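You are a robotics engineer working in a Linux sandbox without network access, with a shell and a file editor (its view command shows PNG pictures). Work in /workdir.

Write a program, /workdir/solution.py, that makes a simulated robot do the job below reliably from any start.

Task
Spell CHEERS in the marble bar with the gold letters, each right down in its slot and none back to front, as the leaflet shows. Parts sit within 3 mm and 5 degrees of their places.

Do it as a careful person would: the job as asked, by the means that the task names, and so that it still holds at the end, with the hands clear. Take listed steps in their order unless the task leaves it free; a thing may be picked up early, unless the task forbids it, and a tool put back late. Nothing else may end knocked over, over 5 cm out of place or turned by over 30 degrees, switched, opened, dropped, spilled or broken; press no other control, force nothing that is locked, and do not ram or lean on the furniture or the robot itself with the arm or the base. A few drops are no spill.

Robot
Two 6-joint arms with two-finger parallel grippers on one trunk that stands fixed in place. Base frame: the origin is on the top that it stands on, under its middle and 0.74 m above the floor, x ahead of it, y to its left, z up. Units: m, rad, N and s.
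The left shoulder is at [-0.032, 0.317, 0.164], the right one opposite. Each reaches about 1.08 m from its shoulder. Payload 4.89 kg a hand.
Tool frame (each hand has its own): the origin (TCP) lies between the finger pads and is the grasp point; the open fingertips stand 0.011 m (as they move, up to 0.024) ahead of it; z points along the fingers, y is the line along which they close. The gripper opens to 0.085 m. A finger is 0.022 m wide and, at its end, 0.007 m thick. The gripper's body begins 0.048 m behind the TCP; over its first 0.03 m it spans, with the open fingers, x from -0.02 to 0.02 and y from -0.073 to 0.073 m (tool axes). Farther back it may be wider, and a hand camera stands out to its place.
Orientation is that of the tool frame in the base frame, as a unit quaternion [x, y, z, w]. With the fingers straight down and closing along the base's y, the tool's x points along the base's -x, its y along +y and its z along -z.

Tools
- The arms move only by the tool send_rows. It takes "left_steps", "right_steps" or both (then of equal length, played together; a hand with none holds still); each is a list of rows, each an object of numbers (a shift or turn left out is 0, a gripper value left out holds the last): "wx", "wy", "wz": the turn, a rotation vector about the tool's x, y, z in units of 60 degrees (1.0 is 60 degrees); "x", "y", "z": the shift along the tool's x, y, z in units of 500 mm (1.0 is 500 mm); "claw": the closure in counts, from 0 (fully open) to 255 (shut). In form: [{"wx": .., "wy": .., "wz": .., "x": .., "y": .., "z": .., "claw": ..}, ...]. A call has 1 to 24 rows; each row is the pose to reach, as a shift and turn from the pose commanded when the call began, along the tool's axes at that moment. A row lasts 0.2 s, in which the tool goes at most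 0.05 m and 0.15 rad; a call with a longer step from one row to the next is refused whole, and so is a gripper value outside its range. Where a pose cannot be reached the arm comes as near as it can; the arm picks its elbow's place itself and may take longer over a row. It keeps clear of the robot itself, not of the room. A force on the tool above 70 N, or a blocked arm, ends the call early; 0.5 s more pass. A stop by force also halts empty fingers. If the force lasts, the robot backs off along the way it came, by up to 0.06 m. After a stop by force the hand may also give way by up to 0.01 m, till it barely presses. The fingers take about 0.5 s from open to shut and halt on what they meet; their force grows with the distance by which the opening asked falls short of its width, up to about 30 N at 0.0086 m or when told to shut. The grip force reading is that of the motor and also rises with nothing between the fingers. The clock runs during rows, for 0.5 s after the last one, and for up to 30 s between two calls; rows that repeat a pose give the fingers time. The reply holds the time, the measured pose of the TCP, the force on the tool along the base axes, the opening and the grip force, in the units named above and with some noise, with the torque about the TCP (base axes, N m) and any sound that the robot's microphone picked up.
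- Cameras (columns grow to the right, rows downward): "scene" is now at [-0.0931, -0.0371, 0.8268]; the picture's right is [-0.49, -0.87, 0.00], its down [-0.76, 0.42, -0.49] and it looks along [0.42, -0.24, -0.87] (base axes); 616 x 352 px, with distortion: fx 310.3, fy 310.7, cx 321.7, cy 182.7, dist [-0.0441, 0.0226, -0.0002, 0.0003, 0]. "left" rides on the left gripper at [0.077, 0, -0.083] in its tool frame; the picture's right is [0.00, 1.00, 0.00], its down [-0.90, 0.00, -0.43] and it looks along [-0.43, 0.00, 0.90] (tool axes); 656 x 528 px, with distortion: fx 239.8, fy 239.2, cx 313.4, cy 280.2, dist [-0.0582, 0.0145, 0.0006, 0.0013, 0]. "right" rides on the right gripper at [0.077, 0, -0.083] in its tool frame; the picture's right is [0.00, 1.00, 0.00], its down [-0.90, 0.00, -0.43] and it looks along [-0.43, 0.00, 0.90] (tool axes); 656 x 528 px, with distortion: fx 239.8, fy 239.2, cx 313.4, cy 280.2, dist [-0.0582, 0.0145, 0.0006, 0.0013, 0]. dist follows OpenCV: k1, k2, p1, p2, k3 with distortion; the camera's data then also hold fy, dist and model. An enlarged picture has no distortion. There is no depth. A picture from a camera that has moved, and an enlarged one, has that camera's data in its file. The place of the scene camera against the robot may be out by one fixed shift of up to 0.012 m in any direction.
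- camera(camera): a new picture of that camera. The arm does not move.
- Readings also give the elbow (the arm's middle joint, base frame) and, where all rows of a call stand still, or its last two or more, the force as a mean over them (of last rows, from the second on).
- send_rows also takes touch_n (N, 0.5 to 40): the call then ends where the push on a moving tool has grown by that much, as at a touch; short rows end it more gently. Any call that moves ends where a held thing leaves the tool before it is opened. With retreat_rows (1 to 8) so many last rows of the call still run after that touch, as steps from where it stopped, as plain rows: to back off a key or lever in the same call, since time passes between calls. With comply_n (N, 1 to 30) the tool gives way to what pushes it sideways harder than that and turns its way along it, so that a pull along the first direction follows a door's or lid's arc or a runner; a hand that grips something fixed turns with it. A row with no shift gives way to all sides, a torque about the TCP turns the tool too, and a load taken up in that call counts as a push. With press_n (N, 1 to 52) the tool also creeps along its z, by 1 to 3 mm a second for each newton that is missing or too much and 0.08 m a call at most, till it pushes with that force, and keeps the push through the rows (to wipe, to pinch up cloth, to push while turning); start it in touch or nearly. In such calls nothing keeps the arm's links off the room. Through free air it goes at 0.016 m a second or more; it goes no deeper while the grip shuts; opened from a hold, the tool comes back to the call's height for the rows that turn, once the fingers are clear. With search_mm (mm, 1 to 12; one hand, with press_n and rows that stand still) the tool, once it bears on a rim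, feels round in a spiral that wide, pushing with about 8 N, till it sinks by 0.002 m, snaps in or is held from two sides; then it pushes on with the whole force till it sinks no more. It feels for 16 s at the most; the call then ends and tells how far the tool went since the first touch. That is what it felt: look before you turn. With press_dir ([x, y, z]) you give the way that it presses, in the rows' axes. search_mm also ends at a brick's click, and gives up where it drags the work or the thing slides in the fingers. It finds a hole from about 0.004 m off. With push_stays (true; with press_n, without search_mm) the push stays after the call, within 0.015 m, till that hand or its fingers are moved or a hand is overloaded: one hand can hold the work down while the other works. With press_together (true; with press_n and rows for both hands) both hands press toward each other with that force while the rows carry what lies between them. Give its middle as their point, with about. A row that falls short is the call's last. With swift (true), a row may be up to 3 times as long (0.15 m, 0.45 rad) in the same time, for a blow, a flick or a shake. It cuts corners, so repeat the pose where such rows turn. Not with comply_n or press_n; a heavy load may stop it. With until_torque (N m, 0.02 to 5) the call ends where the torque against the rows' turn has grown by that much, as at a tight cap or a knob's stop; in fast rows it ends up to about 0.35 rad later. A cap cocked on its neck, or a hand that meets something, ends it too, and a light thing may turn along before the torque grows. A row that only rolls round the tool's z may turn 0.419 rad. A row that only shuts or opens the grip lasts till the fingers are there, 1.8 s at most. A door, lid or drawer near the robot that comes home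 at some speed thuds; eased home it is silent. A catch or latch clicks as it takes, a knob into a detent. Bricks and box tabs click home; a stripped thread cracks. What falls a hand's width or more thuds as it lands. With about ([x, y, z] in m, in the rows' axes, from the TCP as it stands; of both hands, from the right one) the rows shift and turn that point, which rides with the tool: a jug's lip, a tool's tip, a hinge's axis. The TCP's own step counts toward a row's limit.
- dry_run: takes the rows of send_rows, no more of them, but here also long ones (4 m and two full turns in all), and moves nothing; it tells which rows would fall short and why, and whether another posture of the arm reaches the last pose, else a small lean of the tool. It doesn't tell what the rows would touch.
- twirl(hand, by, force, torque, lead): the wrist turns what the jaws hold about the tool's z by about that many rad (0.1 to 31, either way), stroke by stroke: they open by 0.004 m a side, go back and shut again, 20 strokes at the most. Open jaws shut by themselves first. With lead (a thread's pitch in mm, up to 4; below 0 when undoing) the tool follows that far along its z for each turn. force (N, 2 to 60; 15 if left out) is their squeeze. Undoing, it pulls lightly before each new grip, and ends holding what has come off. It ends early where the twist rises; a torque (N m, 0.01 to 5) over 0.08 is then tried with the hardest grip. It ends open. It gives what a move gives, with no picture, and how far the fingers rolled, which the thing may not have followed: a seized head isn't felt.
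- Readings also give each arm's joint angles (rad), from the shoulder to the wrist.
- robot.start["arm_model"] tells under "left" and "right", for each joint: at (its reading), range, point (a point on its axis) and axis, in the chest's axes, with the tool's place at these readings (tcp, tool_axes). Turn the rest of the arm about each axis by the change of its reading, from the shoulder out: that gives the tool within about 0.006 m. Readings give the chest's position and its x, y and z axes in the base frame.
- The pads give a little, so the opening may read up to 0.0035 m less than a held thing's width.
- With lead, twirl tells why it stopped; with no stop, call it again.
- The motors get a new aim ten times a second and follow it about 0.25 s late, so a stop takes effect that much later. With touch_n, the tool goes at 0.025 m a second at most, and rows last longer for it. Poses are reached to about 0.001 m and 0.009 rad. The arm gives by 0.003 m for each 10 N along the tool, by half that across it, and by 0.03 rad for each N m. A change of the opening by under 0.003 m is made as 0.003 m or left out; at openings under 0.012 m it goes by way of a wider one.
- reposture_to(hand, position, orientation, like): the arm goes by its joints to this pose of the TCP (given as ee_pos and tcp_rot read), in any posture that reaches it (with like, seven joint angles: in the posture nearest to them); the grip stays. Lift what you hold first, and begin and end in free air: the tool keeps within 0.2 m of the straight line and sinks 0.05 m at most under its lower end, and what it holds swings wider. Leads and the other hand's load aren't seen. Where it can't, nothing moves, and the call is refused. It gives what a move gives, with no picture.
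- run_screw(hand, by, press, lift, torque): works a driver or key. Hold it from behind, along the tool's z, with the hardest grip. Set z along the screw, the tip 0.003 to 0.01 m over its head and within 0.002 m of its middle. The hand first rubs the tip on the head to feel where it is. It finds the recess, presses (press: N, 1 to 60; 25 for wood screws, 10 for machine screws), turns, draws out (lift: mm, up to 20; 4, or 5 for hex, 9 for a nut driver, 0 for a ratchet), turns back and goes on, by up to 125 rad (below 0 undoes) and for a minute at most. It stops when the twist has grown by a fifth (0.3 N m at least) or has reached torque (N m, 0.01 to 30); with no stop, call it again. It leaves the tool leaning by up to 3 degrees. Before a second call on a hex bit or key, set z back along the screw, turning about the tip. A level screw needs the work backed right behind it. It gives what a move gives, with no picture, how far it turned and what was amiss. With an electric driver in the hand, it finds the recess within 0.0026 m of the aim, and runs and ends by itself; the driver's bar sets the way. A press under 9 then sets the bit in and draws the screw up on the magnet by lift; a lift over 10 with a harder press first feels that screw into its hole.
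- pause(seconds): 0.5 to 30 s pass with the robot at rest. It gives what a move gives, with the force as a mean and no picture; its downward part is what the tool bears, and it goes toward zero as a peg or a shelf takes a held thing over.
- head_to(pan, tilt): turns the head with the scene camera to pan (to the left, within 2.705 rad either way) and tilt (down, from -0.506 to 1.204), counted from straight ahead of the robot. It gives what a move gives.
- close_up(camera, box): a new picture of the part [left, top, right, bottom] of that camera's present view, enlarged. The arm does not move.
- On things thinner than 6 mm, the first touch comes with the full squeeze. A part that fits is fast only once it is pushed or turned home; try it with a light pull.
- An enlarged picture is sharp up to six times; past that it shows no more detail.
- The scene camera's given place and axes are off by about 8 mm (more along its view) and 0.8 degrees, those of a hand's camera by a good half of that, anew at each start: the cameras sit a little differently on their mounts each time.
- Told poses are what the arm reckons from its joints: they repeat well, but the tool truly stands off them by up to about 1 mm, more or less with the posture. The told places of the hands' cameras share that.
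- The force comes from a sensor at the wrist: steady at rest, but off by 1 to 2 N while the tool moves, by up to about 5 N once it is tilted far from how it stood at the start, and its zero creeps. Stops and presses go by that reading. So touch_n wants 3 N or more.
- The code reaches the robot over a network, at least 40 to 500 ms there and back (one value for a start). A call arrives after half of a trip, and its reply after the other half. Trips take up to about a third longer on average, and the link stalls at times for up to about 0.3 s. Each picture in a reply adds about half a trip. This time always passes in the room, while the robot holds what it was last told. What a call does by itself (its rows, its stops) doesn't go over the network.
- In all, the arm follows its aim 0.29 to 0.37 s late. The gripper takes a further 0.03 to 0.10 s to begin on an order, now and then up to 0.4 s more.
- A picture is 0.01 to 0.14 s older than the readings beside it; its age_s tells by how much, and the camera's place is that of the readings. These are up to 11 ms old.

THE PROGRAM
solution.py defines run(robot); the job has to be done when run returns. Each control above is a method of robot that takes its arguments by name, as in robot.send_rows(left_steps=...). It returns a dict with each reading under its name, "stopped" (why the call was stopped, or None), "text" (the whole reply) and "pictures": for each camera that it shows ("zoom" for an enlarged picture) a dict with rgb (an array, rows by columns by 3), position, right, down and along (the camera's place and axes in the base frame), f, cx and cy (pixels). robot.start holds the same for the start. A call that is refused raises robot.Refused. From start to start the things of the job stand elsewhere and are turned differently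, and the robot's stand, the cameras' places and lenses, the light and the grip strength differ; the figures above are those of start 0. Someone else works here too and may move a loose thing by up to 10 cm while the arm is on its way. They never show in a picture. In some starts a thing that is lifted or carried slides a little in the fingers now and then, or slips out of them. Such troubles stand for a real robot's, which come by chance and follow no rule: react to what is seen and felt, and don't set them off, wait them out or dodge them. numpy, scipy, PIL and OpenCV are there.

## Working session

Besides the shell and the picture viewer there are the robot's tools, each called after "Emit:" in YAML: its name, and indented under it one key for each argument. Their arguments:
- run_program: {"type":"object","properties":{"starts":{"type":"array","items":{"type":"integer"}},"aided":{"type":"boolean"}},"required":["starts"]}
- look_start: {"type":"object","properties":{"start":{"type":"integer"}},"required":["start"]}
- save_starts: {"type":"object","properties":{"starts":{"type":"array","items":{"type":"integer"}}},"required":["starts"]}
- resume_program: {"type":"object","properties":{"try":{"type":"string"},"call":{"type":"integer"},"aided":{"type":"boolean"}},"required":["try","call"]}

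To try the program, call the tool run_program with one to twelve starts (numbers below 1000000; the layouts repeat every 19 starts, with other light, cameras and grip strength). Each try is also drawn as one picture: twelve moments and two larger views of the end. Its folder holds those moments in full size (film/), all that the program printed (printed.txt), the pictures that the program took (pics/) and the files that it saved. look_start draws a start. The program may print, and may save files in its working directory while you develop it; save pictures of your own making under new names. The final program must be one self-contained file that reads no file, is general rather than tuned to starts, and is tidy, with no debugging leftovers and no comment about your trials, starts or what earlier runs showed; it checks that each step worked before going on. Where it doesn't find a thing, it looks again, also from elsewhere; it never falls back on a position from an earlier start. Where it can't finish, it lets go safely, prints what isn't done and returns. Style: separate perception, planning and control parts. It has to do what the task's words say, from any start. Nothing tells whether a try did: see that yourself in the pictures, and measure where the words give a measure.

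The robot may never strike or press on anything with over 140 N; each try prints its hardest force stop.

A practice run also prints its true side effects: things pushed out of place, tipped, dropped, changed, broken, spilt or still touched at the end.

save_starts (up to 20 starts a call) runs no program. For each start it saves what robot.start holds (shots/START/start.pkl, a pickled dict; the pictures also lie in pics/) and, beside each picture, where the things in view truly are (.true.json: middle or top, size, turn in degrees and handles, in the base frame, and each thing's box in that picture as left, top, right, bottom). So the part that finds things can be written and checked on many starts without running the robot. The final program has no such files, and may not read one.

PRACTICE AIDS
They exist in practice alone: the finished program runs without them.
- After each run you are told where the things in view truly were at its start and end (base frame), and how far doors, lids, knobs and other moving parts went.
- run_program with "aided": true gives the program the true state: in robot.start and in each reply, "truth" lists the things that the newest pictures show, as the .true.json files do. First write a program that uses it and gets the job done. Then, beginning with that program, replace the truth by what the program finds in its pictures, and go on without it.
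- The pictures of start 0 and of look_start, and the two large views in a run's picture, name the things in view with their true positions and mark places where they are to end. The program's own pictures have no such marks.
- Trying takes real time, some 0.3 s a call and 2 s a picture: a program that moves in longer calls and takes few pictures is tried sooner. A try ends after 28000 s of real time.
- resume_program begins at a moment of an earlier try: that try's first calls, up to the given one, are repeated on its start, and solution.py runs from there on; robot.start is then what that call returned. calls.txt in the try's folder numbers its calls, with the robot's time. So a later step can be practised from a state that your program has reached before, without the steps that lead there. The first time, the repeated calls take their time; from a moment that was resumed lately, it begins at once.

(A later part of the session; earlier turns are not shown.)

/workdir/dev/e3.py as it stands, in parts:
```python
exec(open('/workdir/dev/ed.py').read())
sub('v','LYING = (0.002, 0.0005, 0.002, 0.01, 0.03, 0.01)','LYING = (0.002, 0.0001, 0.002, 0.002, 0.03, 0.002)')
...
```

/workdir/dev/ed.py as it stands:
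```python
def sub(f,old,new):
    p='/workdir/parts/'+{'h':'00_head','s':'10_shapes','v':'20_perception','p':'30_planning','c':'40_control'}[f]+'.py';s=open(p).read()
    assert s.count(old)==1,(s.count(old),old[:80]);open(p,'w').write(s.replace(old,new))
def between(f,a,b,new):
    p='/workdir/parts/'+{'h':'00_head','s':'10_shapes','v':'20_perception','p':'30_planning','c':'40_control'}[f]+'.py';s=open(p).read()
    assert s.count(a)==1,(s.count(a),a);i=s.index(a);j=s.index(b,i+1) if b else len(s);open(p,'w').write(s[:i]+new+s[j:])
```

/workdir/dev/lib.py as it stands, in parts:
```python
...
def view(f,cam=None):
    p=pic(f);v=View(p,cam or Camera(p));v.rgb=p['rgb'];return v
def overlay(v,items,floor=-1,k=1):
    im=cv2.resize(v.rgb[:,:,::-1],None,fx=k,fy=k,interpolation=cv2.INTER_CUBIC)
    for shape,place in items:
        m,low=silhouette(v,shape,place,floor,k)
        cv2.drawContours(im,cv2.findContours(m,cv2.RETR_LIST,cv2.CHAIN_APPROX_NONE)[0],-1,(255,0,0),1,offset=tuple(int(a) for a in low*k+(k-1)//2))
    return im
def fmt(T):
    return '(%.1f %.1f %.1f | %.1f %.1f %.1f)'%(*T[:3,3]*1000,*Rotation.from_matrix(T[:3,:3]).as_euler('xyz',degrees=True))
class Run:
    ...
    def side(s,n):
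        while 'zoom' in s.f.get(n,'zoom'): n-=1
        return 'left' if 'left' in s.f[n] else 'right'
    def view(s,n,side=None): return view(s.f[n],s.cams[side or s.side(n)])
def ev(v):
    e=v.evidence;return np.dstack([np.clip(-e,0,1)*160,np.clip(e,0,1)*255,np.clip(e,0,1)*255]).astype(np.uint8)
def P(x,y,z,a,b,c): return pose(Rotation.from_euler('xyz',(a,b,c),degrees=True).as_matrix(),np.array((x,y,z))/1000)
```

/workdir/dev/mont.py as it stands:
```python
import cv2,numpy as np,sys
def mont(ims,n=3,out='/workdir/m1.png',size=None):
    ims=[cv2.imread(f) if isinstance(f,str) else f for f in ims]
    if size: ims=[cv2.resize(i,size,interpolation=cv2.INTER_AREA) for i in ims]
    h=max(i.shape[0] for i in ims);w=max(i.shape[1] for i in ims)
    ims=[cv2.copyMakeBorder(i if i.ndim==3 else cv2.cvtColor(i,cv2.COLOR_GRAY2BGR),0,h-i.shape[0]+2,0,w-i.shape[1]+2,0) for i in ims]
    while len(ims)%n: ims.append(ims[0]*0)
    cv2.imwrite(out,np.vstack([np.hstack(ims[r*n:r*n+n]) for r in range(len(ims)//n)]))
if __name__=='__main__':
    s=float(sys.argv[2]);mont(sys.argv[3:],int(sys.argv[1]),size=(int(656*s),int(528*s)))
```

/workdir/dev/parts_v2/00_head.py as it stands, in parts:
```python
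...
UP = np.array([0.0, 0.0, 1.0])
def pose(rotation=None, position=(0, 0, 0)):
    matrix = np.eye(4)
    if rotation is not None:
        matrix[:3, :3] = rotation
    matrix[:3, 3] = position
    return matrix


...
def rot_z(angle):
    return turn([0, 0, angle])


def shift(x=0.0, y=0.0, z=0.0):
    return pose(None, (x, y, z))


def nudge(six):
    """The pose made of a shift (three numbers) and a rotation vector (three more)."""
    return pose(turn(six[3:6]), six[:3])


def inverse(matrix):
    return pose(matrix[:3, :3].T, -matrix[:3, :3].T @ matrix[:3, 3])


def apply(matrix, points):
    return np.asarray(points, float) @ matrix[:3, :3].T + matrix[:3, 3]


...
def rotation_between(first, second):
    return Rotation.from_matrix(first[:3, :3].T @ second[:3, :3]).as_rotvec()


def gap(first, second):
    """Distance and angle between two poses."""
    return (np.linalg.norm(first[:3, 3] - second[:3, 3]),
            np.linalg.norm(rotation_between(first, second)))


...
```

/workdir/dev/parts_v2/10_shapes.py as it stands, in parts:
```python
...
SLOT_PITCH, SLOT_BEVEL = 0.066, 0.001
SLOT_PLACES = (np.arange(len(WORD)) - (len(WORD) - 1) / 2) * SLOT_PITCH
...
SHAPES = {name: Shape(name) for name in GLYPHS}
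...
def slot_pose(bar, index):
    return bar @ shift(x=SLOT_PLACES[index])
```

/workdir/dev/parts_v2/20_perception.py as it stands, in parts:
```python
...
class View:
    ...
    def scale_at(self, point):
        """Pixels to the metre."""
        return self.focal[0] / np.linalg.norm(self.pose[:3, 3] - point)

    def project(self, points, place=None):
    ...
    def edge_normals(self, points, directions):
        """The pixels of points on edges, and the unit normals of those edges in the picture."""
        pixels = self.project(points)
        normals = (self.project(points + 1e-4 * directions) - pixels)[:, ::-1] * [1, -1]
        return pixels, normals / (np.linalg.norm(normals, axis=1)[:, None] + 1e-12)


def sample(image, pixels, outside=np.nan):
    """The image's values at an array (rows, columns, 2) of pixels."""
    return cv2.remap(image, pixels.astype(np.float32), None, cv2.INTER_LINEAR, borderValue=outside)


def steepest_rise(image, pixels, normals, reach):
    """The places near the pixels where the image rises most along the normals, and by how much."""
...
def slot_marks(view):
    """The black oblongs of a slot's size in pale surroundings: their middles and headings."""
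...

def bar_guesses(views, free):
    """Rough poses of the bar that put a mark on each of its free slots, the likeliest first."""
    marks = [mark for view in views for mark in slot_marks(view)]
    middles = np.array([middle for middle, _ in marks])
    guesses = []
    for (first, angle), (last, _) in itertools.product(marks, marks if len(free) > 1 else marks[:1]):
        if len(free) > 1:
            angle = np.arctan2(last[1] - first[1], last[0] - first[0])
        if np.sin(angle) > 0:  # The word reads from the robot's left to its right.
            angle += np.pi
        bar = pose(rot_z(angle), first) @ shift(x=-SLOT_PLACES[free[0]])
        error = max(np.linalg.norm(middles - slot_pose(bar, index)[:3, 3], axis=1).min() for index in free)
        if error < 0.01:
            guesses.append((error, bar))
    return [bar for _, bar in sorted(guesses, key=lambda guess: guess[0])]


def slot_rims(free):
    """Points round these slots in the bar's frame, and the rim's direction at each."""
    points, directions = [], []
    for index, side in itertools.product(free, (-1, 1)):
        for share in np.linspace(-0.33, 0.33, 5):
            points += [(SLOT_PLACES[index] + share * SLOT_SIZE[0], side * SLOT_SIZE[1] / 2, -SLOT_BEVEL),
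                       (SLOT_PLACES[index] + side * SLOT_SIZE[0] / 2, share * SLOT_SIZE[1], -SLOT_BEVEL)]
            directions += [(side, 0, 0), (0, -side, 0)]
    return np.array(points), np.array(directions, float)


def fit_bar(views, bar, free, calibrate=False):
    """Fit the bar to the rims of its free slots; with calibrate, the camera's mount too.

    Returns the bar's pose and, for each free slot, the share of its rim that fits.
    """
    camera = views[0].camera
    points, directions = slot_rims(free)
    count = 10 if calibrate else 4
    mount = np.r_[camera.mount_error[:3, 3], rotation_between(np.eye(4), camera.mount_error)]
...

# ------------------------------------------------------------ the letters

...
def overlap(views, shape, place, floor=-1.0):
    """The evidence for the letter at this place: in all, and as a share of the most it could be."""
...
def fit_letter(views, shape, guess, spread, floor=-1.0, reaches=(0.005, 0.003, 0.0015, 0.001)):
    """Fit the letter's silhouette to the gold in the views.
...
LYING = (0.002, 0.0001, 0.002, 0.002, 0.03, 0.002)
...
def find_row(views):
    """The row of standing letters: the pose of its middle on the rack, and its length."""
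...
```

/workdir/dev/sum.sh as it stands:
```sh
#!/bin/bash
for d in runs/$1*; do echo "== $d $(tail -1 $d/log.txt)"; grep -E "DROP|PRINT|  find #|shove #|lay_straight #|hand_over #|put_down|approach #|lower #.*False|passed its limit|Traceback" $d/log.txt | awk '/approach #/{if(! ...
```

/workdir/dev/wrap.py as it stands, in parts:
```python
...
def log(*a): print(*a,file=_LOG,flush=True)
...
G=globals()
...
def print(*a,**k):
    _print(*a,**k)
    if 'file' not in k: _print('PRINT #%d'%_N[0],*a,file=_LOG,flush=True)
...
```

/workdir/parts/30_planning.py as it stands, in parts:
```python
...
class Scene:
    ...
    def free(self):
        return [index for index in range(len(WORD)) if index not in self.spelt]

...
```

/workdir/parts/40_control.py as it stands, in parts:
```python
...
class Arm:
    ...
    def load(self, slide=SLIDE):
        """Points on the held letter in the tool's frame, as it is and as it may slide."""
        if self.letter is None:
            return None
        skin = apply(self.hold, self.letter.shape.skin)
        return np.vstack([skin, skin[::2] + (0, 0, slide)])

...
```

```bash
cd /workdir; cut -c1-220 runs/026_start213/log.txt; ls runs/026_start213/pics | grep png | tr '\n' ' '
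```

```text
  find_bar #8-8  -> (193.1 -345.7 28.0 | 0.0 0.0 -92.3) 
  find_row #8-8  -> None 
  find_bar #11-11  -> (193.1 -345.9 28.0 | 0.0 0.0 -92.3) 
  find_row #11-11  -> [(284.2 -329.0 24.0 | 0.0 0.0 -90.1) 0.57] 
  calibrate #11-20  -> [V8 V11 V14 V17 V20] (1.0 2.6 6.3 | 0.0 -0.2 -0.3)(199.9 -345.8 28.0 | 0.0 0.0 -92.3)TRUE m [0.2, -0.347, 0.014] {'yaw': -92.0, 'tilt': 0}
  find_row #20-20  -> [(290.0 -327.6 24.0 | 0.0 0.0 -90.0) 0.5673] 
survey #0-20 [J] -> None 
  track_bar #25-25 [J V25 0] -> True (199.7 -346.4 28.0 | 0.0 0.0 -92.3)TRUE m [0.2, -0.347, 0.014] {'yaw': -92.0, 'tilt': 0}
  feel #28-29 [left (185.3 -180.7 43.8 | -180.0 0.0 -92.3) 6] -> False (185.3 -180.4 43.7 | -180.0 -0.2 -92.4) F [0.1 0.5 0.2]
     @30 send_rows {} ['F [1.2, -9.6, 0.2] T [-0.08, -0.09, -0.23] w 0.0315 at [0.1527, -0.0796, 0.0448]']
     @31 send_rows {} ['F [1.9, -8.5, 0.1] T [-0.16, -0.01, -0.22] w 0.0315 at [0.1159, 0.0331, 0.0444]']
     @32 send_rows {} ['F [2.1, -7.9, 0.5] T [-0.18, -0.06, -0.22] w 0.0315 at [0.104, 0.0738, 0.0444]']
    find_bar #36-36  -> (147.6 -85.0 28.0 | 0.0 0.0 -82.7) 
  locate_bar #33-36 [J left] -> V36 (147.6 -85.0 28.0 | 0.0 0.0 -82.7)TRUE m [0.148, -0.086, 0.014] {'yaw': -83.0, 'tilt': 0}
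drag_bar #20-36 [J] -> True 
  track_bar #40-40 [J V40 5] -> True (148.1 -85.0 28.0 | 0.0 0.0 -82.7)TRUE m [0.148, -0.086, 0.014] {'yaw': -83.0, 'tilt': 0}
  feel #43-44 [left (147.9 -251.3 43.8 | 180.0 0.0 97.3) 6] -> False (147.7 -251.0 43.6 | -179.8 0.3 96.9) F [0.1 0.3 1. ]
    find_bar #49-49  -> (125.9 -86.4 28.0 | 0.0 0.0 -89.3) 
  locate_bar #46-49 [J left] -> V49 (125.9 -86.4 28.0 | 0.0 0.0 -89.3)TRUE m [0.126, -0.087, 0.014] {'yaw': -89.0, 'tilt': 0}
drag_bar #36-49 [J] -> True 
  recognise #61-61  -> [E(291.6 -72.7 23.8 | -0.1 -0.0 -90.1) 0.9983 0.1132] 
  recognise #61-61  -> [S(291.3 -149.1 23.9 | -0.1 -0.2 90.0) 0.9998 0.1273] 
  recognise #61-61  -> [R(291.3 -225.2 24.0 | 0.3 0.0 -89.8) 0.9905 0.113] 
  recognise #61-61  -> [T(290.9 -301.0 24.5 | 0.3 0.4 -89.4) 0.9911 0.4035] 
  recognise #61-61  -> [E(290.9 -377.4 24.2 | -0.1 -0.0 89.9) 0.9976 0.08367] 
  recognise #61-61  -> [O(290.3 -453.0 24.8 | 0.4 -0.4 -91.8) 0.9924 0.1157] 
  recognise #61-61  -> [C(292.2 -530.6 22.6 | 0.2 -0.2 -90.0) 0.9969 0.1947] 
  recognise #61-61  -> [H(291.0 -605.6 23.8 | 0.2 0.0 -90.2) 0.9983 0.1204] 
read_rack #49-61 [J] -> None 
    find_bar #67-67  -> None 
    find_bar #70-70  -> None 
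    find_bar #73-73  -> None 
    find_bar #76-76  -> None 
    find_bar #79-79  -> None 
    !! locate_bar #79 Trouble('the bar could not be found')
  !! calibrate #79 Trouble('the bar could not be found')
PRINT #79 Trouble: the bar could not be found.
back_off #79-83 [J] -> None 
PRINT #83 Not done: the letter C is not in slot 1.
PRINT #83 Not done: the letter H is not in slot 2.
PRINT #83 Not done: the letter E is not in slot 3.
PRINT #83 Not done: the letter E is not in slot 4.
PRINT #83 Not done: the letter R is not in slot 5.
PRINT #83 Not done: the letter S is not in slot 6.
real 130 cpu 9 clock 156.5
000_left.png 000_right.png 000_scene.png 009_left.png 013_left.png 017_left.png 020_left.png 024_left.png 031_left.png 046_left.png 052_left.png 064_left.png 067_left.png 068_zoom.png 072_left.png 073_zoom.png 077_left.png 078_zoom.png 086_right.png 090_right.png 093_right.png 096_right.png 100_right.png 
```

```bash
cd /workdir; cat > /tmp/a.py <<'EOF'
exec(open('/workdir/dev/lib.py').read())
r=Run('026_start213');print({k:(c.cast) for k,c in r.cams.items()})
ims=[cv2.imread(r.d+'pics/000_right.png')]
for n in (67,70,73):
    v=r.view(n);im=v.rgb[:,:,::-1].copy();m=slot_marks(v);print(n,len(m),[(np.round(a[:2],3),round(b,2)) for a,b in m])
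    bar=P(125.9,-86.4,28,0,0,-89.3)
    pts=v.project(apply(bar,[[(x+.033,y,0) for x in SLOT_PLACES[:-1] for y in(-.014,.014)]]));print(sample(v.saturation,pts),sample(v.grey,pts))
    ims.append(im)
mont(ims,2,size=(492,396))
EOF
python3 /tmp/a.py
```

```text
{'left': array([1.0192, 1.0027, 0.9792], dtype=float32), 'right': array([0.9947, 1.0158, 0.9901], dtype=float32)}
67 6 [(array([ 0.131, -0.246]), np.float64(1.55)), (array([ 0.13 , -0.182]), np.float64(1.62)), (array([ 0.128, -0.119]), np.float64(1.57)), (array([0.125, 0.073]), np.float64(1.6)), (array([0.127, 0.009]), np.float64(1.59)), (array([ 0.127, -0.055]), np.float64(1.58))]
[[ 0.0027 -0.0127  0.0038 -0.0116 -0.0126 -0.0127  0.0014  0.002   0.0023  0.0011]] [[214.089  254.1805 231.4415 254.5326 254.6313 254.9051 244.6632 245.6229 231.0563 223.5092]]
70 8 [(array([0.508, 0.314]), np.float64(1.54)), (array([0.253, 0.253]), np.float64(0.2)), (array([ 0.134, -0.243]), np.float64(1.63)), (array([ 0.132, -0.18 ]), np.float64(1.6)), (array([ 0.131, -0.116]), np.float64(1.6)), (array([ 0.13 , -0.052]), np.float64(1.6)), (array([0.129, 0.012]), np.float64(1.56)), (array([0.128, 0.076]), np.float64(1.58))]
[[ 0.0006 -0.0021  0.0012 -0.0025 -0.0019 -0.0121  0.0047  0.0005  0.0045  0.0024]] [[183.7695 230.9223 190.3513 216.5849 229.2455 253.0417 198.6346 198.394  193.5147 189.7458]]
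73 6 [(array([ 0.129, -0.249]), np.float64(1.56)), (array([0.123, 0.07 ]), np.float64(1.6)), (array([ 0.128, -0.186]), np.float64(1.57)), (array([0.125, 0.006]), np.float64(1.6)), (array([ 0.126, -0.058]), np.float64(1.59)), (array([ 0.127, -0.122]), np.float64(1.58))]
[[ 0.0032 -0.0123  0.0044 -0.0114 -0.0123 -0.0118  0.0027 -0.0116  0.0042  0.0035]] [[219.9028 254.3826 230.473  254.042  254.968  254.7377 242.9488 254.2369 236.2331 229.7773]]
```

View /workdir/m1.png

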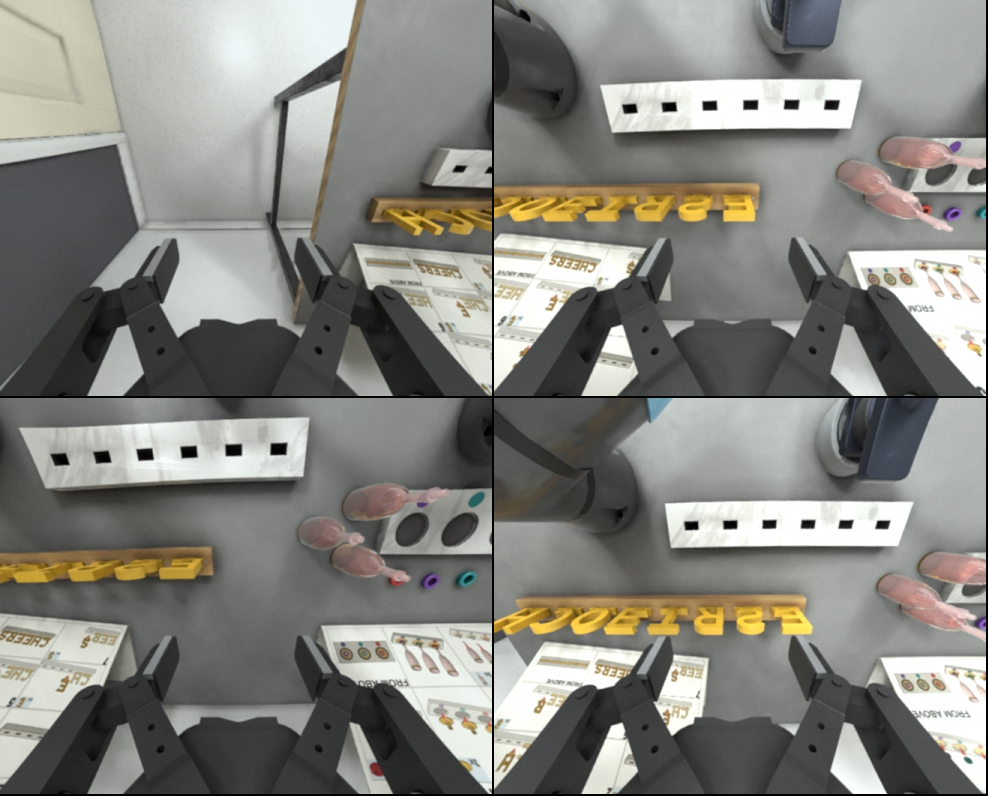

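```bash
cd /workdir; cat > /tmp/a.py <<'EOF'
import glob,pickle,numpy as np,cv2
M={}
for f in glob.glob('/workdir/runs/*/cams.pkl'):
    for k,(c,m) in pickle.load(open(f,'rb')).items():
        if np.abs(m-np.eye(4)).max()>0: M[f.split('_start')[1].split('/')[0],k]=np.r_[m[:3,3]*1000,np.degrees(cv2.Rodrigues(m[:3,:3])[0].ravel())]
A=np.array(list(M.values()));np.set_printoptions(precision=2,suppress=True);print(len(A),A.mean(0),A.std(0),np.abs(A).max(0))
EOF
python3 /tmp/a.py; cat > /tmp/e.py <<'EOF'
exec(open('/workdir/dev/ed.py').read())
between('v','def bar_guesses(views, free):','def slot_rims(','''def bar_guesses(views, free):
    """Rough poses of the bar that put a mark on each of its free slots, the likeliest first."""
    marks = [mark for view in views for mark in slot_marks(view)]
    middles = np.array([middle for middle, _ in marks])
    span = SLOT_PLACES[free[-1]] - SLOT_PLACES[free[0]]
    shares = (SLOT_PLACES[free] - SLOT_PLACES[free[0]]) / (span or 1)
    guesses = []
    for (first, angle), (last, _) in itertools.product(marks, marks) if span else zip(marks, marks):
        if span:
            angle = np.arctan2(last[1] - first[1], last[0] - first[0])
        if np.sin(angle) > 0 and not span:
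            angle -= np.pi
        stretch = abs(np.linalg.norm(last - first) - span)
        error = cdist(first + np.outer(shares, last - first), middles).min(axis=1).max()
        # The word reads from the robot's left to its right.
        if np.sin(angle) <= 0 and error < 0.01 and stretch < 0.008 + 0.08 * span:
            bar = pose(rot_z(angle), (first + last) / 2) @ shift(x=-SLOT_PLACES[free[0]] - span / 2)
            guesses.append((error + stretch / 2, bar))
    return [bar for _, bar in sorted(guesses, key=lambda guess: guess[0])]


''')
between('v','def fit_bar(views, bar, free, calibrate=False):','# ------------------------------------------------------------ the letters','''def rim_sightings(view, bar, free, reach):
    """The pixels at which the rims of these slots are seen, their outward normals, and which of them are clear.

    Without a reach in pixels, each rim is simply laid on the nearest black mark.
    """
    points, directions = slot_rims(free)
    pixels, normals = view.edge_normals(apply(bar, points), directions @ bar[:3, :3].T)
    if reach is None:
        marks = np.array([middle for middle, _ in slot_marks(view)] + [-UP])
        slots = np.repeat([slot_pose(bar, index)[:3, 3] for index in free], len(points) // len(free), axis=0)
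        nearest = marks[cdist(slots, marks).argmin(axis=1)]
        return (pixels + view.project(nearest) - view.project(slots), normals,
                np.linalg.norm(nearest - slots, axis=1) < 0.45 * SLOT_PITCH)
    found, strength = steepest_rise(view.grey, pixels, normals, reach * max(1, view.scale_at(bar[:3, 3]) / 1500))
    inside = sample(view.grey, (found - 2.5 * normals)[None])[0]
    covered = sample(view.gold, (found + 2.5 * normals)[None])[0] > 0.5
    return found, normals, (strength > 30) & (inside < strength) & ~covered


def fit_bar(views, bar, free, calibrate=False):
    """Fit the bar to the rims of its free slots; with calibrate, the camera's mount too.

    Returns the bar's pose and, for each free slot, the share of its rim that fits.
    """
    camera = views[0].camera
    points, _ = slot_rims(free)
    count = 10 if calibrate else 4
    spread = np.array([0.02, 0.02, 0.05, 0.5] + [0.004] * 3 + [0.008] * 3)[:count]

    def placed(values):
        return bar @ pose(rot_z(values[2]), (values[0], values[1], 0))

    def misses(values, sightings):
        error = nudge(values[4:]) if calibrate else camera.mount_error
        rim = apply(placed(values), points)
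        return np.array([((view.project(rim, view.told_pose @ error) - found) * normals).sum(axis=1) + values[3]
                         for view, (found, normals, _) in zip(views, sightings)])

    def residuals(values, sightings, noise):
        used = np.array([clear for _, _, clear in sightings])
        return np.r_[misses(values, sightings)[used] / noise, values / spread]

    # The values: the bar's shift and turn, how much smaller than life a slot looks, and the mount's error.
    values = np.r_[np.zeros(4), camera.mount_error[:3, 3], rotation_between(np.eye(4), camera.mount_error)][:count]
    for reach in (None, 4, 2, 2) if calibrate else (7, 4, 2, 2):
        sightings = [rim_sightings(view, placed(values), free, reach) for view in views]
        noise, loss = (0.3, "cauchy") if reach else (2.0, "soft_l1")
        values = least_squares(residuals, values, args=(sightings, noise), loss=loss, x_scale="jac").x
        if calibrate:
            camera.mount_error = nudge(values[4:])
    good = (np.abs(misses(values, sightings)) < 1) & np.array([clear for _, _, clear in sightings])
    return placed(values), dict(zip(free, good.reshape(len(views), len(free), -1).mean(axis=2).max(axis=0)))


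def find_bar(views, free):
    """The bar's pose, if the views show all of its free slots.  They give a new camera its first, rough calibration."""
    for guess in bar_guesses(views, free)[:8]:
        camera = views[0].camera
        mount_error = camera.mount_error
        bar, seen = fit_bar(views, guess, free, calibrate=not camera.calibrated)
        if np.mean(list(seen.values())) > 0.5:
            return bar
        camera.mount_error = mount_error
    return None


''')
EOF
python3 /tmp/e.py; cat > dev/t19.py <<'EOF'
# calibration robustness: perturb the told mount
exec(open('/workdir/dev/lib.py').read())
import re
rng=np.random.default_rng(0)
runs=sys.argv[2:];G=float(sys.argv[1])
for name in runs:
    r=Run(name);txt=open(r.d+'log.txt').read()
    for m in re.finditer(r'calibrate #\d+-\d+ +-> \[([V\d ]+)\] \([^)]*\)\(([^)]*)\)',txt):
        ns=[int(a[1:]) for a in m.group(1).split()];side=r.side(ns[0]);cam=r.cams[side];true=cam.mount_error.copy();tb=P(*map(float,m.group(2).replace('|','').split()))
        vs=[r.view(n) for n in ns];told=[v.told_pose.copy() for v in vs];out=[]
        for k in range(4):
            e=nudge(G*rng.choice([-1,1],6)*rng.uniform(.5,1,6)*[.004,.004,.006,.007,.007,.007])
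            for v,t in zip(vs,told): v.told_pose=t@true@inverse(e)
            cam.mount_error=np.eye(4);cam.calibrated=False
            first=vs[:2] if side=='left' else vs[:1]
            b=find_bar(first[:1],list(range(6)))
            if len(first)>1: b=find_bar(first,list(range(6)))
            if b is None: out.append('NOBAR');continue
            row=''
            if side=='left':
                w=find_row(first);row=' NOROW' if w is None else ' row %.0f,%.0f'%(w[0][0,3]*1000,w[1]*1000)
            b2,_=fit_bar(vs,b,list(range(6)),True)
            ok=all(max(fit_bar([v],b2,list(range(6)))[1].values())>.7 for v in vs)
            out.append('%.0f>%.1f %.1f%s%s'%(gap(b,tb)[0]*1000,gap(b2,tb)[0]*1000,gap(cam.mount_error,e)[0]*1000,'' if ok else ' BAD',row))
        cam.mount_error=true;print(name[-3:],side,' | '.join(out),flush=True)
EOF
timeout 550 python3 dev/t19.py 2.5 025_start101 025_start104 025_start107 025_start110 026_start202 026_start208
```

```text
69 [ 0.64 -0.17  0.44 -0.04  0.08  0.  ] [2.73 2.79 5.63 0.23 0.27 0.24] [ 8.33  7.85 12.59  0.56  0.65  0.66]
101 left 14>0.0 0.0 row 276,586 | 12>0.0 0.0 row 282,588 | 10>0.0 0.0 row 298,587 | 12>0.0 0.0 row 281,587
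101 right 14>0.0 0.1 | 14>0.0 0.0 | 9>0.1 0.0 | 16>0.0 0.0
104 left 11>0.0 0.0 row 299,588 | 12>0.0 0.0 row 300,588 | 16>0.0 0.0 row 277,587 | 14>0.0 0.0 row 278,587
104 right 14>0.0 0.0 | 15>0.0 0.1 | 14>0.0 0.0 | 16>0.0 0.0
107 left 13>0.0 0.0 row 298,572 | 12>0.0 0.0 row 282,572 | 10>0.0 0.0 row 296,573 | 15>0.0 0.0 row 277,572
107 right 15>0.0 0.1 | 13>0.0 0.0 | 7>0.0 0.0 | 7>0.0 0.0
110 left 16>0.0 0.0 row 278,589 | 14>0.0 0.0 row 280,589 | 11>0.0 0.0 row 298,588 | 12>0.0 0.0 row 298,589
110 right 8>0.0 0.0 | 12>0.0 0.0 | 10>0.0 0.0 | 11>0.0 0.0
202 left 11>0.0 0.0 row 280,556 | 12>0.0 0.0 row 282,557 | 9>0.0 0.0 row 284,556 | 13>0.0 0.0 row 300,557
202 right 14>0.0 0.0 | 11>0.0 0.0 | 6>0.0 0.0 | 14>0.0 0.0
208 left 9>0.0 0.0 row 284,589 | 10>0.0 0.0 row 298,589 | 15>0.0 0.0 row 276,589 | 13>0.0 0.0 row 298,588
208 right 13>0.1 0.1 | 16>0.0 0.0 | 11>0.0 0.0 | 16>0.0 0.1
```

```bash
cd /workdir; timeout 300 python3 dev/t19.py 3.8 025_start102 025_start105 026_start204; dev/sum.sh 026_start202 140 | head -60
```

```text
102 left 19>0.0 0.0 row 272,587 | 17>0.0 0.0 row 280,587 | 16>0.0 0.0 row 302,587 | 18>0.0 0.0 row 277,586
102 right 21>0.1 0.0 | 20>0.0 0.0 | 15>0.0 0.1 | 24>0.0 0.0
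105 left 17>0.0 0.0 row 304,589 | 18>0.0 0.0 row 304,589 | 24>13.9 14.2 BAD row 271,589 | 23>0.0 0.0 row 273,590
105 right 23>0.0 0.1 | 22>0.0 0.0 | 22>0.0 0.0 | 23>0.0 0.0
204 left 18>0.1 0.0 row 302,586 | 18>0.1 0.0 row 279,588 | 15>0.1 0.0 row 301,587 | 22>0.1 0.0 row 273,587
204 right 24>0.0 0.0 | 21>0.1 0.0 | 12>0.1 0.0 | 9>0.1 0.0
== runs/026_start202 real 1556 cpu 130 clock 1685.6
DROP C 3 0.20 (248 -416 136 | 164 9 -92)
PRINT #96 the letter C slipped out of the fingers.
find #100-114  C(231 -420 7 | -90 0 0) TRUE c [0.231, -0.391, 0.007] 0.0, 90}
approach #116-119 left C(231 -420 7 | -90 0 0) G13(-19 -21 47 | 180 -72 90)] -> True 
lay_straight #114-136 C(209 -117 13 | -90 -0 0)] -> True 
find #138-155  C(209 -117 10 | -90 6 1) TRUE c [0.209, -0.088, 0.007] 2.0, 90}
approach #155-158 left C(209 -117 10 | -90 6 1) G13(-19 -19 42 | -90 -90 0)] -> True 
lay_straight #155-175 C(209 -196 10 | -89 0 -0)] -> True 
find #177-194  C(209 -196 10 | -90 9 1) TRUE c [0.209, -0.167, 0.007] 2.0, 90}
approach #194-197 left C(209 -196 10 | -90 9 1) G13(-19 -19 42 | -90 -90 0)] -> True 
!! lay_straight #208 Trouble('the letter C slipped out of the fingers')
PRINT #208 the letter C slipped out of the fingers.
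find #211-227  C(202 -187 7 | -90 0 -9) TRUE c [0.206, -0.158, 0.007] -10.0, 90}
approach #230-233 left C(202 -187 7 | -90 0 -9) G24(0 -18 -14 | -90 -90 0)] -> True 
approach #259-262 right C(223 -99 167 | -45 -8 -172) G14(-12 0 56 | 180 11 -0)] -> True 
hand_over #244-275 left (122 78 28 | 0 0 -88)] -> right 
DROP H 3 0.57 (247 -445 136 | 164 0 -89)
PRINT #320 the letter H slipped out of the fingers.
find #324-338  H(198 -580 7 | 90 0 14) TRUE h [0.205, -0.61, 0.007] 14.0, 90}
approach #338-341 right H(198 -580 7 | 90 0 14) G24(0 20 -10 | 180 72 90)] -> True 
PRINT #352 the letter H slipped out of the fingers.
find #355-373  H(198 -569 7 | -90 0 -166) TRUE h [0.205, -0.6, 0.007] 13.0, 90}
approach #373-376 right H(198 -569 7 | -90 0 -166) G56(0 -16 7 | 180 72 -90)] -> True 
PRINT #385 the fingers shut to 0.000 m instead of 0.056 m.
find #389-405  H(177 -482 7 | 90 0 19) TRUE h [0.188, -0.511, 0.007] 19.0, 90}
lay_straight #405-405 H(177 -482 7 | 90 0 19)] -> False 
shove #405-411 H(203 -421 6 | 90 0 19)] -> True 
find #414-428  H(181 -453 7 | -90 0 -132) TRUE h [0.204, -0.474, 0.007] 48.0, 90}
lay_straight #428-428 H(181 -453 7 | -90 0 -132)] -> False 
shove #428-428 H(181 -453 7 | -90 0 -132)] -> False 
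PRINT #428 the letter H could not be got into its slot.
approach #430-434 right E(290 -73 24 | 0 0 -90) G14(0 0 56 | 180 0 -0)] -> True 
DROP E 3 0.29 (198 -56 130 | -180 0 -88)
PRINT #448 the letter E slipped out of the fingers.
find #453-468  E(255 -17 7 | -90 0 -17) TRUE e [0.265, 0.011, 0.007] -17.0, 90}
approach #468-471 left E(255 -17 7 | -90 0 -17) G42(-5 -16 42 | -90 90 0)] -> True 
lay_straight #468-488 E(210 -196 7 | -89 -0 -0)] -> True 
find #490-507  E(210 -196 10 | -91 8 -0) TRUE e [0.211, -0.167, 0.007] 0.0, 90}
lay_straight #507-507 E(210 -196 10 | -91 8 -0)] -> False 
shove #507-513 E(211 -232 10 | -91 8 -0)] -> True 
find #515-532  E(212 -226 7 | -90 0 0) TRUE e [0.211, -0.196, 0.007] 0.0, 90}
approach #535-539 left E(212 -226 7 | -90 0 0) G56(0 -14 3 | -90 -90 0)] -> True 
approach #565-568 right E(229 -98 168 | -44 -0 -179) G14(0 0 56 | 180 0 -0)] -> True 
hand_over #550-581 left (124 -53 28 | 0 0 -88)] -> right 
DROP E 3 0.14 (248 -359 137 | -164 -7 115)
PRINT #620 the letter E slipped out of the fingers.
find #624-642  E(218 -370 7 | -90 0 80) TRUE e [0.188, -0.365, 0.007] 80.0, 90}
approach #645-649 left E(218 -370 7 | -90 0 80) G56(0 -14 3 | -90 90 0)] -> True 
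approach #675-678 right E(230 -98 170 | -65 -0 179) G14(0 0 56 | 180 -22 -0)] -> True 
hand_over #660-691 left (126 -119 28 | 0 0 -88)] -> right 
DROP R 5 0.68 (131 -184 116 | 179 -11 -88)
approach #757-761 right S(290 -149 24 | -0 -0 90) G14(0 0 56 | 180 -22 -0)] -> True 
DROP S 3 0.62 (218 -186 132 | -174 -11 -137)
PRINT #776 the letter S slipped out of the fingers.
find #780-797  S(221 -190 26 | -0 71 -153) TRUE s [0.196, -0.203, 0.036] -154.0, 71}
approach #800-804 left S(221 -190 26 | -0 71 -153) G14(-7 0 1 | 180 71 180)] -> True 
PRINT #809 the fingers met something beside the letter S.
find #813-828  S(220 -190 27 | 0 71 -153) TRUE s [0.196, -0.203, 0.036] -154.0, 71}
approach #828-831 left S(220 -190 27 | 0 71 -153) G14(-8 0 1 | -180 -88 -0)] -> True 
```

```bash
cd /workdir; for s in 202 204 205 208; do echo == $s; grep -B7 -A0 "close_on.*shut to 0.000" runs/026_start$s/log.txt | grep -v "find_\|gold_" | cut -c1-210; done; grep -n -A8 "approach #338-341" runs/026_start202/log.txt | cut -c1-260;  grep -n -A8 "approach #194-197" runs/026_start202/log.txt | cut -c1-260
```

```text
== 202
  find #355-373  -> None H(198.1 -569.9 7.0 | -90.0 0.0 -166.6) mid [ 0.2052 -0.5995  0.007 ] TRUE h [0.205, -0.6, 0.007] {'yaw': 13.0, 'tilt': 90}
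    approach #373-376 [J right H(198.1 -569.9 7.0 | -90.0 0.0 -166.6) G56(0.0 -16.5 7.9 | 180.0 72.8 -90.0)] -> True 
      feel #380-381 [right (201.2 -577.4 24.4 | -180.0 -17.2 103.3) 6] -> False (200.4 -577.3 24.6 | -179.9 -17.2 103.2) F [0.2 0.6 0.2]
         @385 send_rows {} ['F [-0.3, 0.3, 5.1] T [-0.13, 0.04, 0.06] w 0.0 at [0.201, -0.5784, 0.0261]']
      !! close_on #385 Trouble('the fingers shut to 0.000 m instead of 0.056 m')
== 204
  find #269-286  -> None C(208.9 -117.2 10.1 | -90.1 6.4 -1.9) mid [ 0.2099 -0.0867  0.0101] TRUE c [0.21, -0.087, 0.007] {'yaw': -2.0, 'tilt': 90}
  pick_up #286-286 [J C(208.9 -117.2 10.1 | -90.1 6.4 -1.9) g] -> [None None] 
      approach #286-289 [J left C(208.9 -117.2 10.1 | -90.1 6.4 -1.9) G13(-19.7 -19.0 42.0 | -90.0 90.0 0.0)] -> True 
        feel #293-294 [left (192.3 -74.7 31.1 | 173.6 -0.1 -92.0) 6] -> False (193.1 -74.6 30.5 | 173.4 0.1 -92.2) F [-0.9  0.4  0.6]
        !! close_on #298 Trouble('the fingers shut to 0.000 m instead of 0.013 m')
== 205
  back_off #492-494 [J] -> None 
  find #494-509  -> None E(208.8 -107.0 9.2 | 90.6 6.3 -0.2) mid [ 0.2086 -0.1375  0.0089] TRUE e [0.211, -0.137, 0.007] {'yaw': 0.0, 'tilt': 90}
    approach #511-516 [J right E(208.8 -107.0 9.2 | 90.6 6.3 -0.2) G24(0.0 20.8 -28.2 | 0.0 58.5 -90.0)] -> True 
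      feel #520-521 [right (210.0 -77.2 29.9 | -178.2 31.2 90.3) 6] -> False (209.9 -77.0 29.7 | -178.0 31.4 90.4) F [1.9 0.7 1.3]
      !! close_on #525 Trouble('the fingers shut to 0.000 m instead of 0.024 m')
== 208
  find #98-113  -> None C(216.0 -36.6 7.0 | -90.0 0.0 7.6) mid [ 0.2119 -0.0063  0.007 ] TRUE c [0.212, -0.005, 0.007] {'yaw': 7.0, 'tilt': 90}
    approach #113-116 [J left C(216.0 -36.6 7.0 | -90.0 0.0 7.6) G56(0.0 -16.5 7.9 | 180.0 72.8 -90.0)] -> True 
      feel #120-121 [left (214.9 -28.7 23.5 | 180.0 -17.2 -82.0) 6] -> False (214.4 -28.9 23.2 | 179.8 -17.5 -81.9) F [ 0.3 -0.5  0.1]
         @125 send_rows {} ['F [-0.7, 2.8, 9.7] T [0.3, 0.22, -0.03] w 0.0 at [0.2149, -0.0275, 0.0267]']
      !! close_on #125 Trouble('the fingers shut to 0.000 m instead of 0.056 m')
133:    approach #338-341 [J right H(198.7 -580.5 7.0 | 90.0 0.0 14.4) G24(0.0 20.7 -10.3 | 180.0 72.8 90.0)] -> True 
134-      feel #345-346 [right (196.7 -570.5 27.8 | -179.9 -17.2 104.7) 6] -> False (196.5 -570.8 28.3 | -179.6 -17.0 104.6) F [0.3 0.7 0.1]
135-    close_on #341-350  -> None H(199.3 -580.5 7.0 | 90.0 0.1 14.7) mid [ 0.2071 -0.61    0.007 ] TRUE h [0.206, -0.61, 0.007] {'yaw': 14.0, 'tilt': 90}
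136-       @352 send_rows {} ['stopped in row 3 (right hand): the held thing left the tool; the commanded pose is now the measured one', 'F [0.3, 0.7, -0.9] T [-0.05, 0.06, 0.04] w 0.0 at [0.1965, -0.5699, 0.0807]']
137-    !! pick_up #352 Trouble('the letter H slipped out of the fingers')
138-PRINT #352 Trouble: the letter H slipped out of the fingers.
139-  back_off #352-355 [J] -> None 
140-    find_bar #373-373  -> None 
141-    gold_lumps #373-373  -> [[ 0.205  -0.5989  0.0173]] 
79:      approach #194-197 [J left C(209.0 -196.2 10.9 | -90.3 9.3 1.3) G13(-19.7 -19.0 42.0 | -90.0 -90.0 0.0)] -> True 
80-        feel #201-202 [left (191.4 -154.5 32.6 | -170.7 0.2 91.0) 6] -> False (190.4 -154.4 32.3 | -170.5 0.3 91.2) F [ 0.3 -1.1  0.9]
81-      close_on #197-206  -> None C(208.5 -196.3 10.8 | -90.2 9.3 1.0) mid [ 0.208  -0.1658  0.0107] TRUE c [0.207, -0.167, 0.007] {'yaw': 2.0, 'tilt': 90}
82-         @208 send_rows {} ['stopped in row 3 (left hand): the held thing left the tool; the commanded pose is now the measured one', 'F [-0.1, 0.2, 0.4] T [-0.03, -0.02, -0.03] w 0.0 at [0.1914, -0.1549, 0.0837]']
83-      !! pick_up #208 Trouble('the letter C slipped out of the fingers')
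84-    !! lay_straight #208 Trouble('the letter C slipped out of the fingers')
85-PRINT #208 Trouble: the letter C slipped out of the fingers.
86-  back_off #208-211 [J] -> None 
87-    find_bar #227-227  -> (125.4 -86.4 28.0 | 0.0 0.0 -88.8) 
```

```bash
cd /workdir; cat > /tmp/a.py <<'EOF'
exec(open('/workdir/dev/lib.py').read())
r=Run('026_start202');ns=[n for n in r.f if 177<=n<=194];print(ns)
ims=[];sh=SHAPES['C'];bad=P(209,-196,10,-90,9,1);good=P(210,-197.5,7,-90,0,2)
vs=[r.view(n) for n in ns]
good=fit_letter(vs,sh,good,LYING);print(fmt(good),overlap(vs,sh,good),overlap(vs,sh,bad))
def crop(v,im,k=4,h=45):
    c=(v.project(apply(good,(0,0,.03)))*k).astype(int);im=cv2.copyMakeBorder(im,h*k,h*k,h*k,h*k,0);return im[c[1]:c[1]+2*h*k,c[0]:c[0]+2*h*k]
for v in vs: ims.append(crop(v,overlay(v,[(sh,good)],k=4)))
for v in vs: ims.append(crop(v,cv2.resize(ev(v),None,fx=4,fy=4,interpolation=cv2.INTER_NEAREST)))
mont(ims,len(vs),size=(280,280))
EOF
python3 /tmp/a.py
```

```text
[180, 183, 186, 190, 194]
(209.5 -196.3 9.1 | -89.9 0.0 1.6) (np.float32(11676.511), np.float32(0.9747143)) (np.float32(11729.061), np.float32(0.9774826))
```

View /workdir/m1.png

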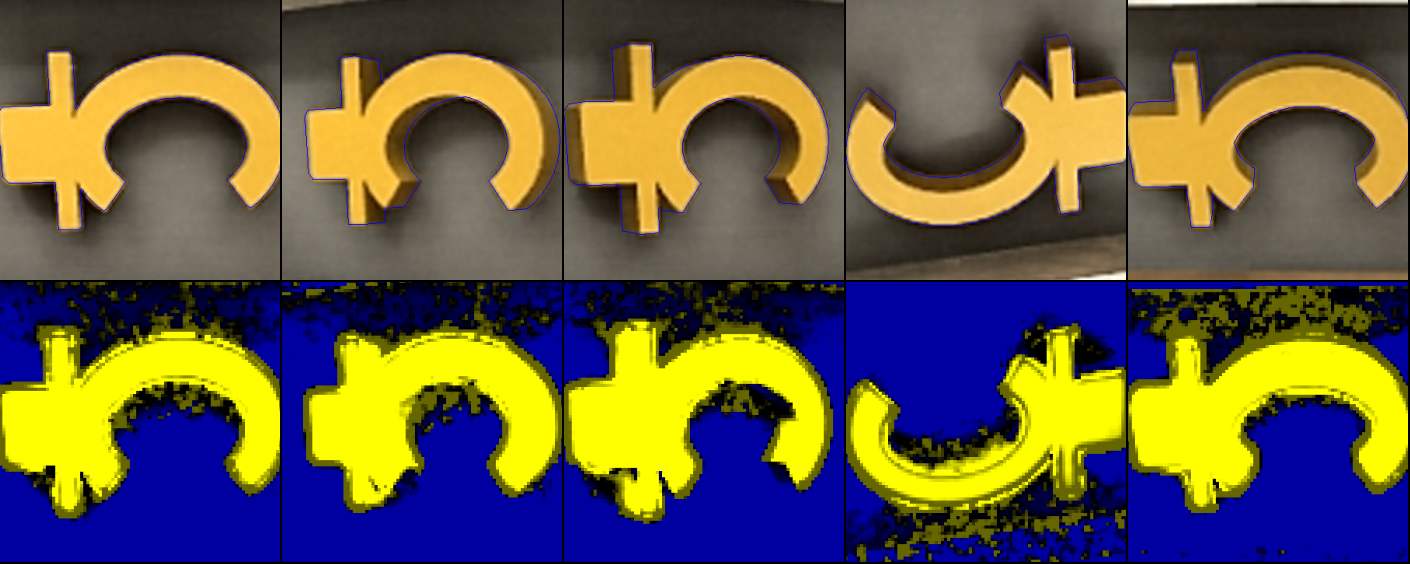

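```bash
cd /workdir; cat > dev/gs.py <<'EOF'
import glob,re,sys,collections,numpy as np
from scipy.spatial.transform import Rotation as R
S=collections.defaultdict(list)
for f in sorted(sum((glob.glob('/workdir/runs/%s*/log.txt'%a) for a in sys.argv[1:]),[])):
    L=open(f).read().split('\n')
    for i,l in enumerate(L):
        m=re.search(r'approach #\S+ \[J (\w+) (\w)\(([^)]*)\) G(\d+)\(([^)]*)\)\] -> True',l)
        if not m: continue
        g=list(map(float,m.group(5).replace('|','').split()));p=list(map(float,m.group(3).replace('|','').split()))
        if m.group(4)=='14' and abs(g[2]-56)<.1: continue
        a=R.from_euler('xyz',g[3:],degrees=True).as_matrix()[:,2]
        nz=abs(R.from_euler('xyz',p[3:],degrees=True).as_matrix()[2,1])
        out='?'
        for k in L[i+1:i+30]:
            if 'DROP' in k: out='D';break
            if '!! close_on' in k: out='SHUT' if 'shut to' in k else 'met' if 'met' in k else 'notthere';break
            if '!!' in k and 'slipped' in k: out='SLIP';break
            if re.search(r'(hand_over|lay_straight) #',k): out='ok';break
        S[m.group(4),round(np.degrees(np.arcsin(a[2]))) if m.group(4)!='14' else 0,'flat' if nz>.999 else 'near' if nz>.98 else 'prop'].append(out if out=='ok' else out+':'+f.split('start')[1].split('/')[0])
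for k,v in sorted(S.items()): print(k,'ok',v.count('ok'),[a for a in v if a!='ok'])
EOF
python3 dev/gs.py 018 023 024 025 026
```

```text
('13', -17, 'flat') ok 2 []
('13', 0, 'flat') ok 2 ['SLIP:208']
('13', 0, 'near') ok 6 ['SLIP:202', 'SHUT:204']
('14', 0, 'prop') ok 16 ['met:202']
('24', -17, 'flat') ok 1 ['SLIP:202']
('24', -17, 'prop') ok 3 []
('24', 0, 'flat') ok 9 []
('24', 0, 'prop') ok 4 []
('24', 17, 'flat') ok 4 []
('24', 17, 'near') ok 1 []
('24', 17, 'prop') ok 2 ['?:206']
('24', 32, 'flat') ok 1 ['SLIP:208']
('24', 32, 'near') ok 0 ['SHUT:205']
('42', 0, 'flat') ok 2 []
('42', 0, 'prop') ok 1 []
('47', 17, 'flat') ok 0 ['SHUT:102']
('50', 17, 'near') ok 1 []
('52', 0, 'flat') ok 1 []
('52', 0, 'prop') ok 1 ['SLIP:208']
('56', -17, 'flat') ok 3 ['met:10', 'met:10', 'SHUT:202', 'SHUT:208']
('56', -17, 'prop') ok 8 []
('56', 0, 'flat') ok 19 ['notthere:9', 'SLIP:205', 'SLIP:208', 'SLIP:208']
('56', 0, 'near') ok 2 []
('56', 0, 'prop') ok 3 []
('56', 17, 'flat') ok 1 []
('56', 17, 'prop') ok 1 []
```

```bash
cd /workdir; dev/sum.sh 026_start208 125 | grep -v "G14(.*56" | head -75
```

```text
== runs/026_start208 real 2633 cpu 294 clock 2933.3
DROP C 3 0.75 (200 0 130 | 173 0 -88)
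PRINT #93 the letter C slipped out of the fingers.
find #98-113  C(216 -36 7 | -90 0 7) TRUE c [0.212, -0.005, 0.007] 7.0, 90}
approach #113-116 left C(216 -36 7 | -90 0 7) G56(0 -16 7 | 180 72 -90)] -> True 
PRINT #125 the fingers shut to 0.000 m instead of 0.056 m.
find #129-146  C(219 -134 7 | -90 0 4) TRUE c [0.217, -0.104, 0.007] 4.0, 90}
approach #146-149 left C(219 -134 7 | -90 0 4) G13(-19 -19 42 | -90 -90 0)] -> True 
!! lay_straight #160 Trouble('the letter C slipped out of the fingers')
PRINT #160 the letter C slipped out of the fingers.
find #163-181  C(218 -136 7 | -90 0 3) TRUE c [0.217, -0.107, 0.007] 4.0, 90}
approach #184-187 left C(218 -136 7 | -90 0 3) G13(-19 -19 42 | -90 90 0)] -> True 
lay_straight #181-201 C(210 -197 7 | -89 -0 0)] -> True 
find #203-221  C(208 -196 10 | -91 6 0) TRUE c [0.209, -0.167, 0.007] 1.0, 90}
approach #224-227 left C(208 -196 10 | -91 6 0) G13(-19 -19 42 | -90 -90 0)] -> True 
lay_straight #221-244 C(210 -117 10 | -90 0 -0)] -> True 
find #246-263  C(209 -118 11 | -90 8 -0) TRUE c [0.209, -0.087, 0.007] 0.0, 90}
approach #263-266 left C(209 -118 11 | -90 8 -0) G13(-19 -19 42 | -90 -90 0)] -> True 
lay_straight #263-283 C(210 -197 14 | -90 0 0)] -> True 
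find #285-303  C(208 -196 7 | -90 0 -0) TRUE c [0.209, -0.167, 0.007] 0.0, 90}
approach #306-310 left C(208 -196 7 | -90 0 -0) G56(0 -14 3 | -90 -90 0)] -> True 
hand_over #321-352 left (118 79 28 | 0 0 -88)] -> right 
PRINT #355 the letter C slipped out of the fingers.
find #360-377  C(176 6 22 | 90 35 2) TRUE c [0.178, -0.025, 0.022] 2.0, 90}
lay_straight #377-377 C(176 6 22 | 90 35 2)] -> False 
shove #377-387 C(208 -8 22 | 90 35 2)] -> True 
find #389-404  C(186 1 7 | 90 0 3) TRUE c [0.188, -0.028, 0.007] 4.0, 90}
lay_straight #404-404 C(186 1 7 | 90 0 3)] -> False 
shove #404-410 C(211 -23 6 | 90 0 3)] -> True 
find #412-429  C(201 -20 7 | 90 0 7) TRUE c [0.204, -0.05, 0.007] 7.0, 90}
approach #429-432 left C(201 -20 7 | 90 0 7) G24(0 18 -14 | 90 90 0)] -> True 
hand_over #443-473 left (118 78 28 | 0 0 -88)] -> right 
DROP H 5 0.10 (158 27 114 | -179 -0 -88)
PRINT #529 the letter H slipped out of the fingers.
find #537-552  H(207 13 14 | 66 -0 -91) TRUE h [0.179, 0.015, 0.025] -91.0, 67}
approach #552-555 left H(207 13 14 | 66 -0 -91) G52(0 14 42 | 90 -90 0)] -> True 
!! lay_straight #565 Trouble('the letter H slipped out of the fingers')
PRINT #565 the letter H slipped out of the fingers.
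find #568-583  H(203 15 15 | 64 0 -89) TRUE h [0.176, 0.016, 0.026] -89.0, 65}
approach #583-586 left H(203 15 15 | 64 0 -89) G52(0 14 58 | 90 -90 0)] -> True 
lay_straight #583-603 H(210 -137 8 | 89 0 -0)] -> True 
find #605-622  H(208 -134 7 | 90 0 0) TRUE h [0.21, -0.166, 0.007] 0.0, 90}
approach #625-629 left H(208 -134 7 | 90 0 0) G56(0 14 3 | 90 90 0)] -> True 
hand_over #640-670 left (120 13 28 | 0 0 -88)] -> right 
DROP E 3 0.07 (220 -23 132 | -179 0 -90)
PRINT #710 the letter E slipped out of the fingers.
find #715-734  E(320 23 30 | -107 0 2) TRUE e [0.32, 0.052, 0.021] 3.0, 107}
approach #737-740 left E(320 23 30 | -107 0 2) G24(0 -18 -14 | -90 -90 0)] -> True 
hand_over #751-782 left (121 -52 28 | 0 0 -88)] -> right 
DROP E 3 0.58 (249 -250 136 | 167 -11 -133)
PRINT #825 the letter E slipped out of the fingers.
find #829-846  E(184 -211 7 | 90 0 130) TRUE e [0.208, -0.192, 0.007] 130.0, 90}
approach #849-853 left E(184 -211 7 | 90 0 130) G42(-5 16 42 | 90 90 0)] -> True 
lay_straight #846-871 E(210 -137 9 | 90 0 0)] -> True 
find #873-890  E(209 -136 7 | 90 0 -0) TRUE e [0.21, -0.168, 0.007] 0.0, 90}
approach #893-897 left E(209 -136 7 | 90 0 -0) G56(0 14 3 | 90 90 0)] -> True 
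!! hand_over #910 Trouble('the letter E slipped out of the fingers')
PRINT #910 the letter E slipped out of the fingers.
find #913-930  E(212 -137 7 | 90 0 -0) TRUE e [0.212, -0.169, 0.007] -1.0, 90}
approach #933-936 left E(212 -137 7 | 90 0 -0) G56(0 14 3 | 90 -90 0)] -> True 
!! hand_over #945 Trouble('the letter E slipped out of the fingers')
PRINT #945 the letter E slipped out of the fingers.
find #948-966  E(224 -106 7 | 90 0 4) TRUE e [0.228, -0.138, 0.007] 5.0, 90}
approach #966-969 right E(224 -106 7 | 90 0 4) G24(0 20 -28 | 0 58 -90)] -> True 
PRINT #979 the letter E slipped out of the fingers.
find #985-1003  E(224 -103 7 | 90 0 5) TRUE e [0.228, -0.134, 0.007] 5.0, 90}
approach #1003-1006 right E(224 -103 7 | 90 0 5) G24(0 20 -28 | 0 -58 90)] -> True 
hand_over #1017-1047 right (123 -118 28 | 0 0 -88)] -> left 
PRINT #1051 the other hand cannot see the slot.
put_down #1051-1056 left] 
find #1058-1076  E(219 -109 17 | -0 -0 -88) TRUE e [0.22, -0.11, 0.049] -88.0, 0}
DROP R 3 0.37 (200 -180 130 | -179 -11 -88)
PRINT #1130 the letter R slipped out of the fingers.
find #1134-1149  R(188 -147 13 | 90 -9 169) TRUE r [0.194, -0.116, 0.007] 170.0, 90}
approach #1149-1152 left R(188 -147 13 | 90 -9 169) G50(-1 17 64 | 0 72 -90)] -> True 
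```

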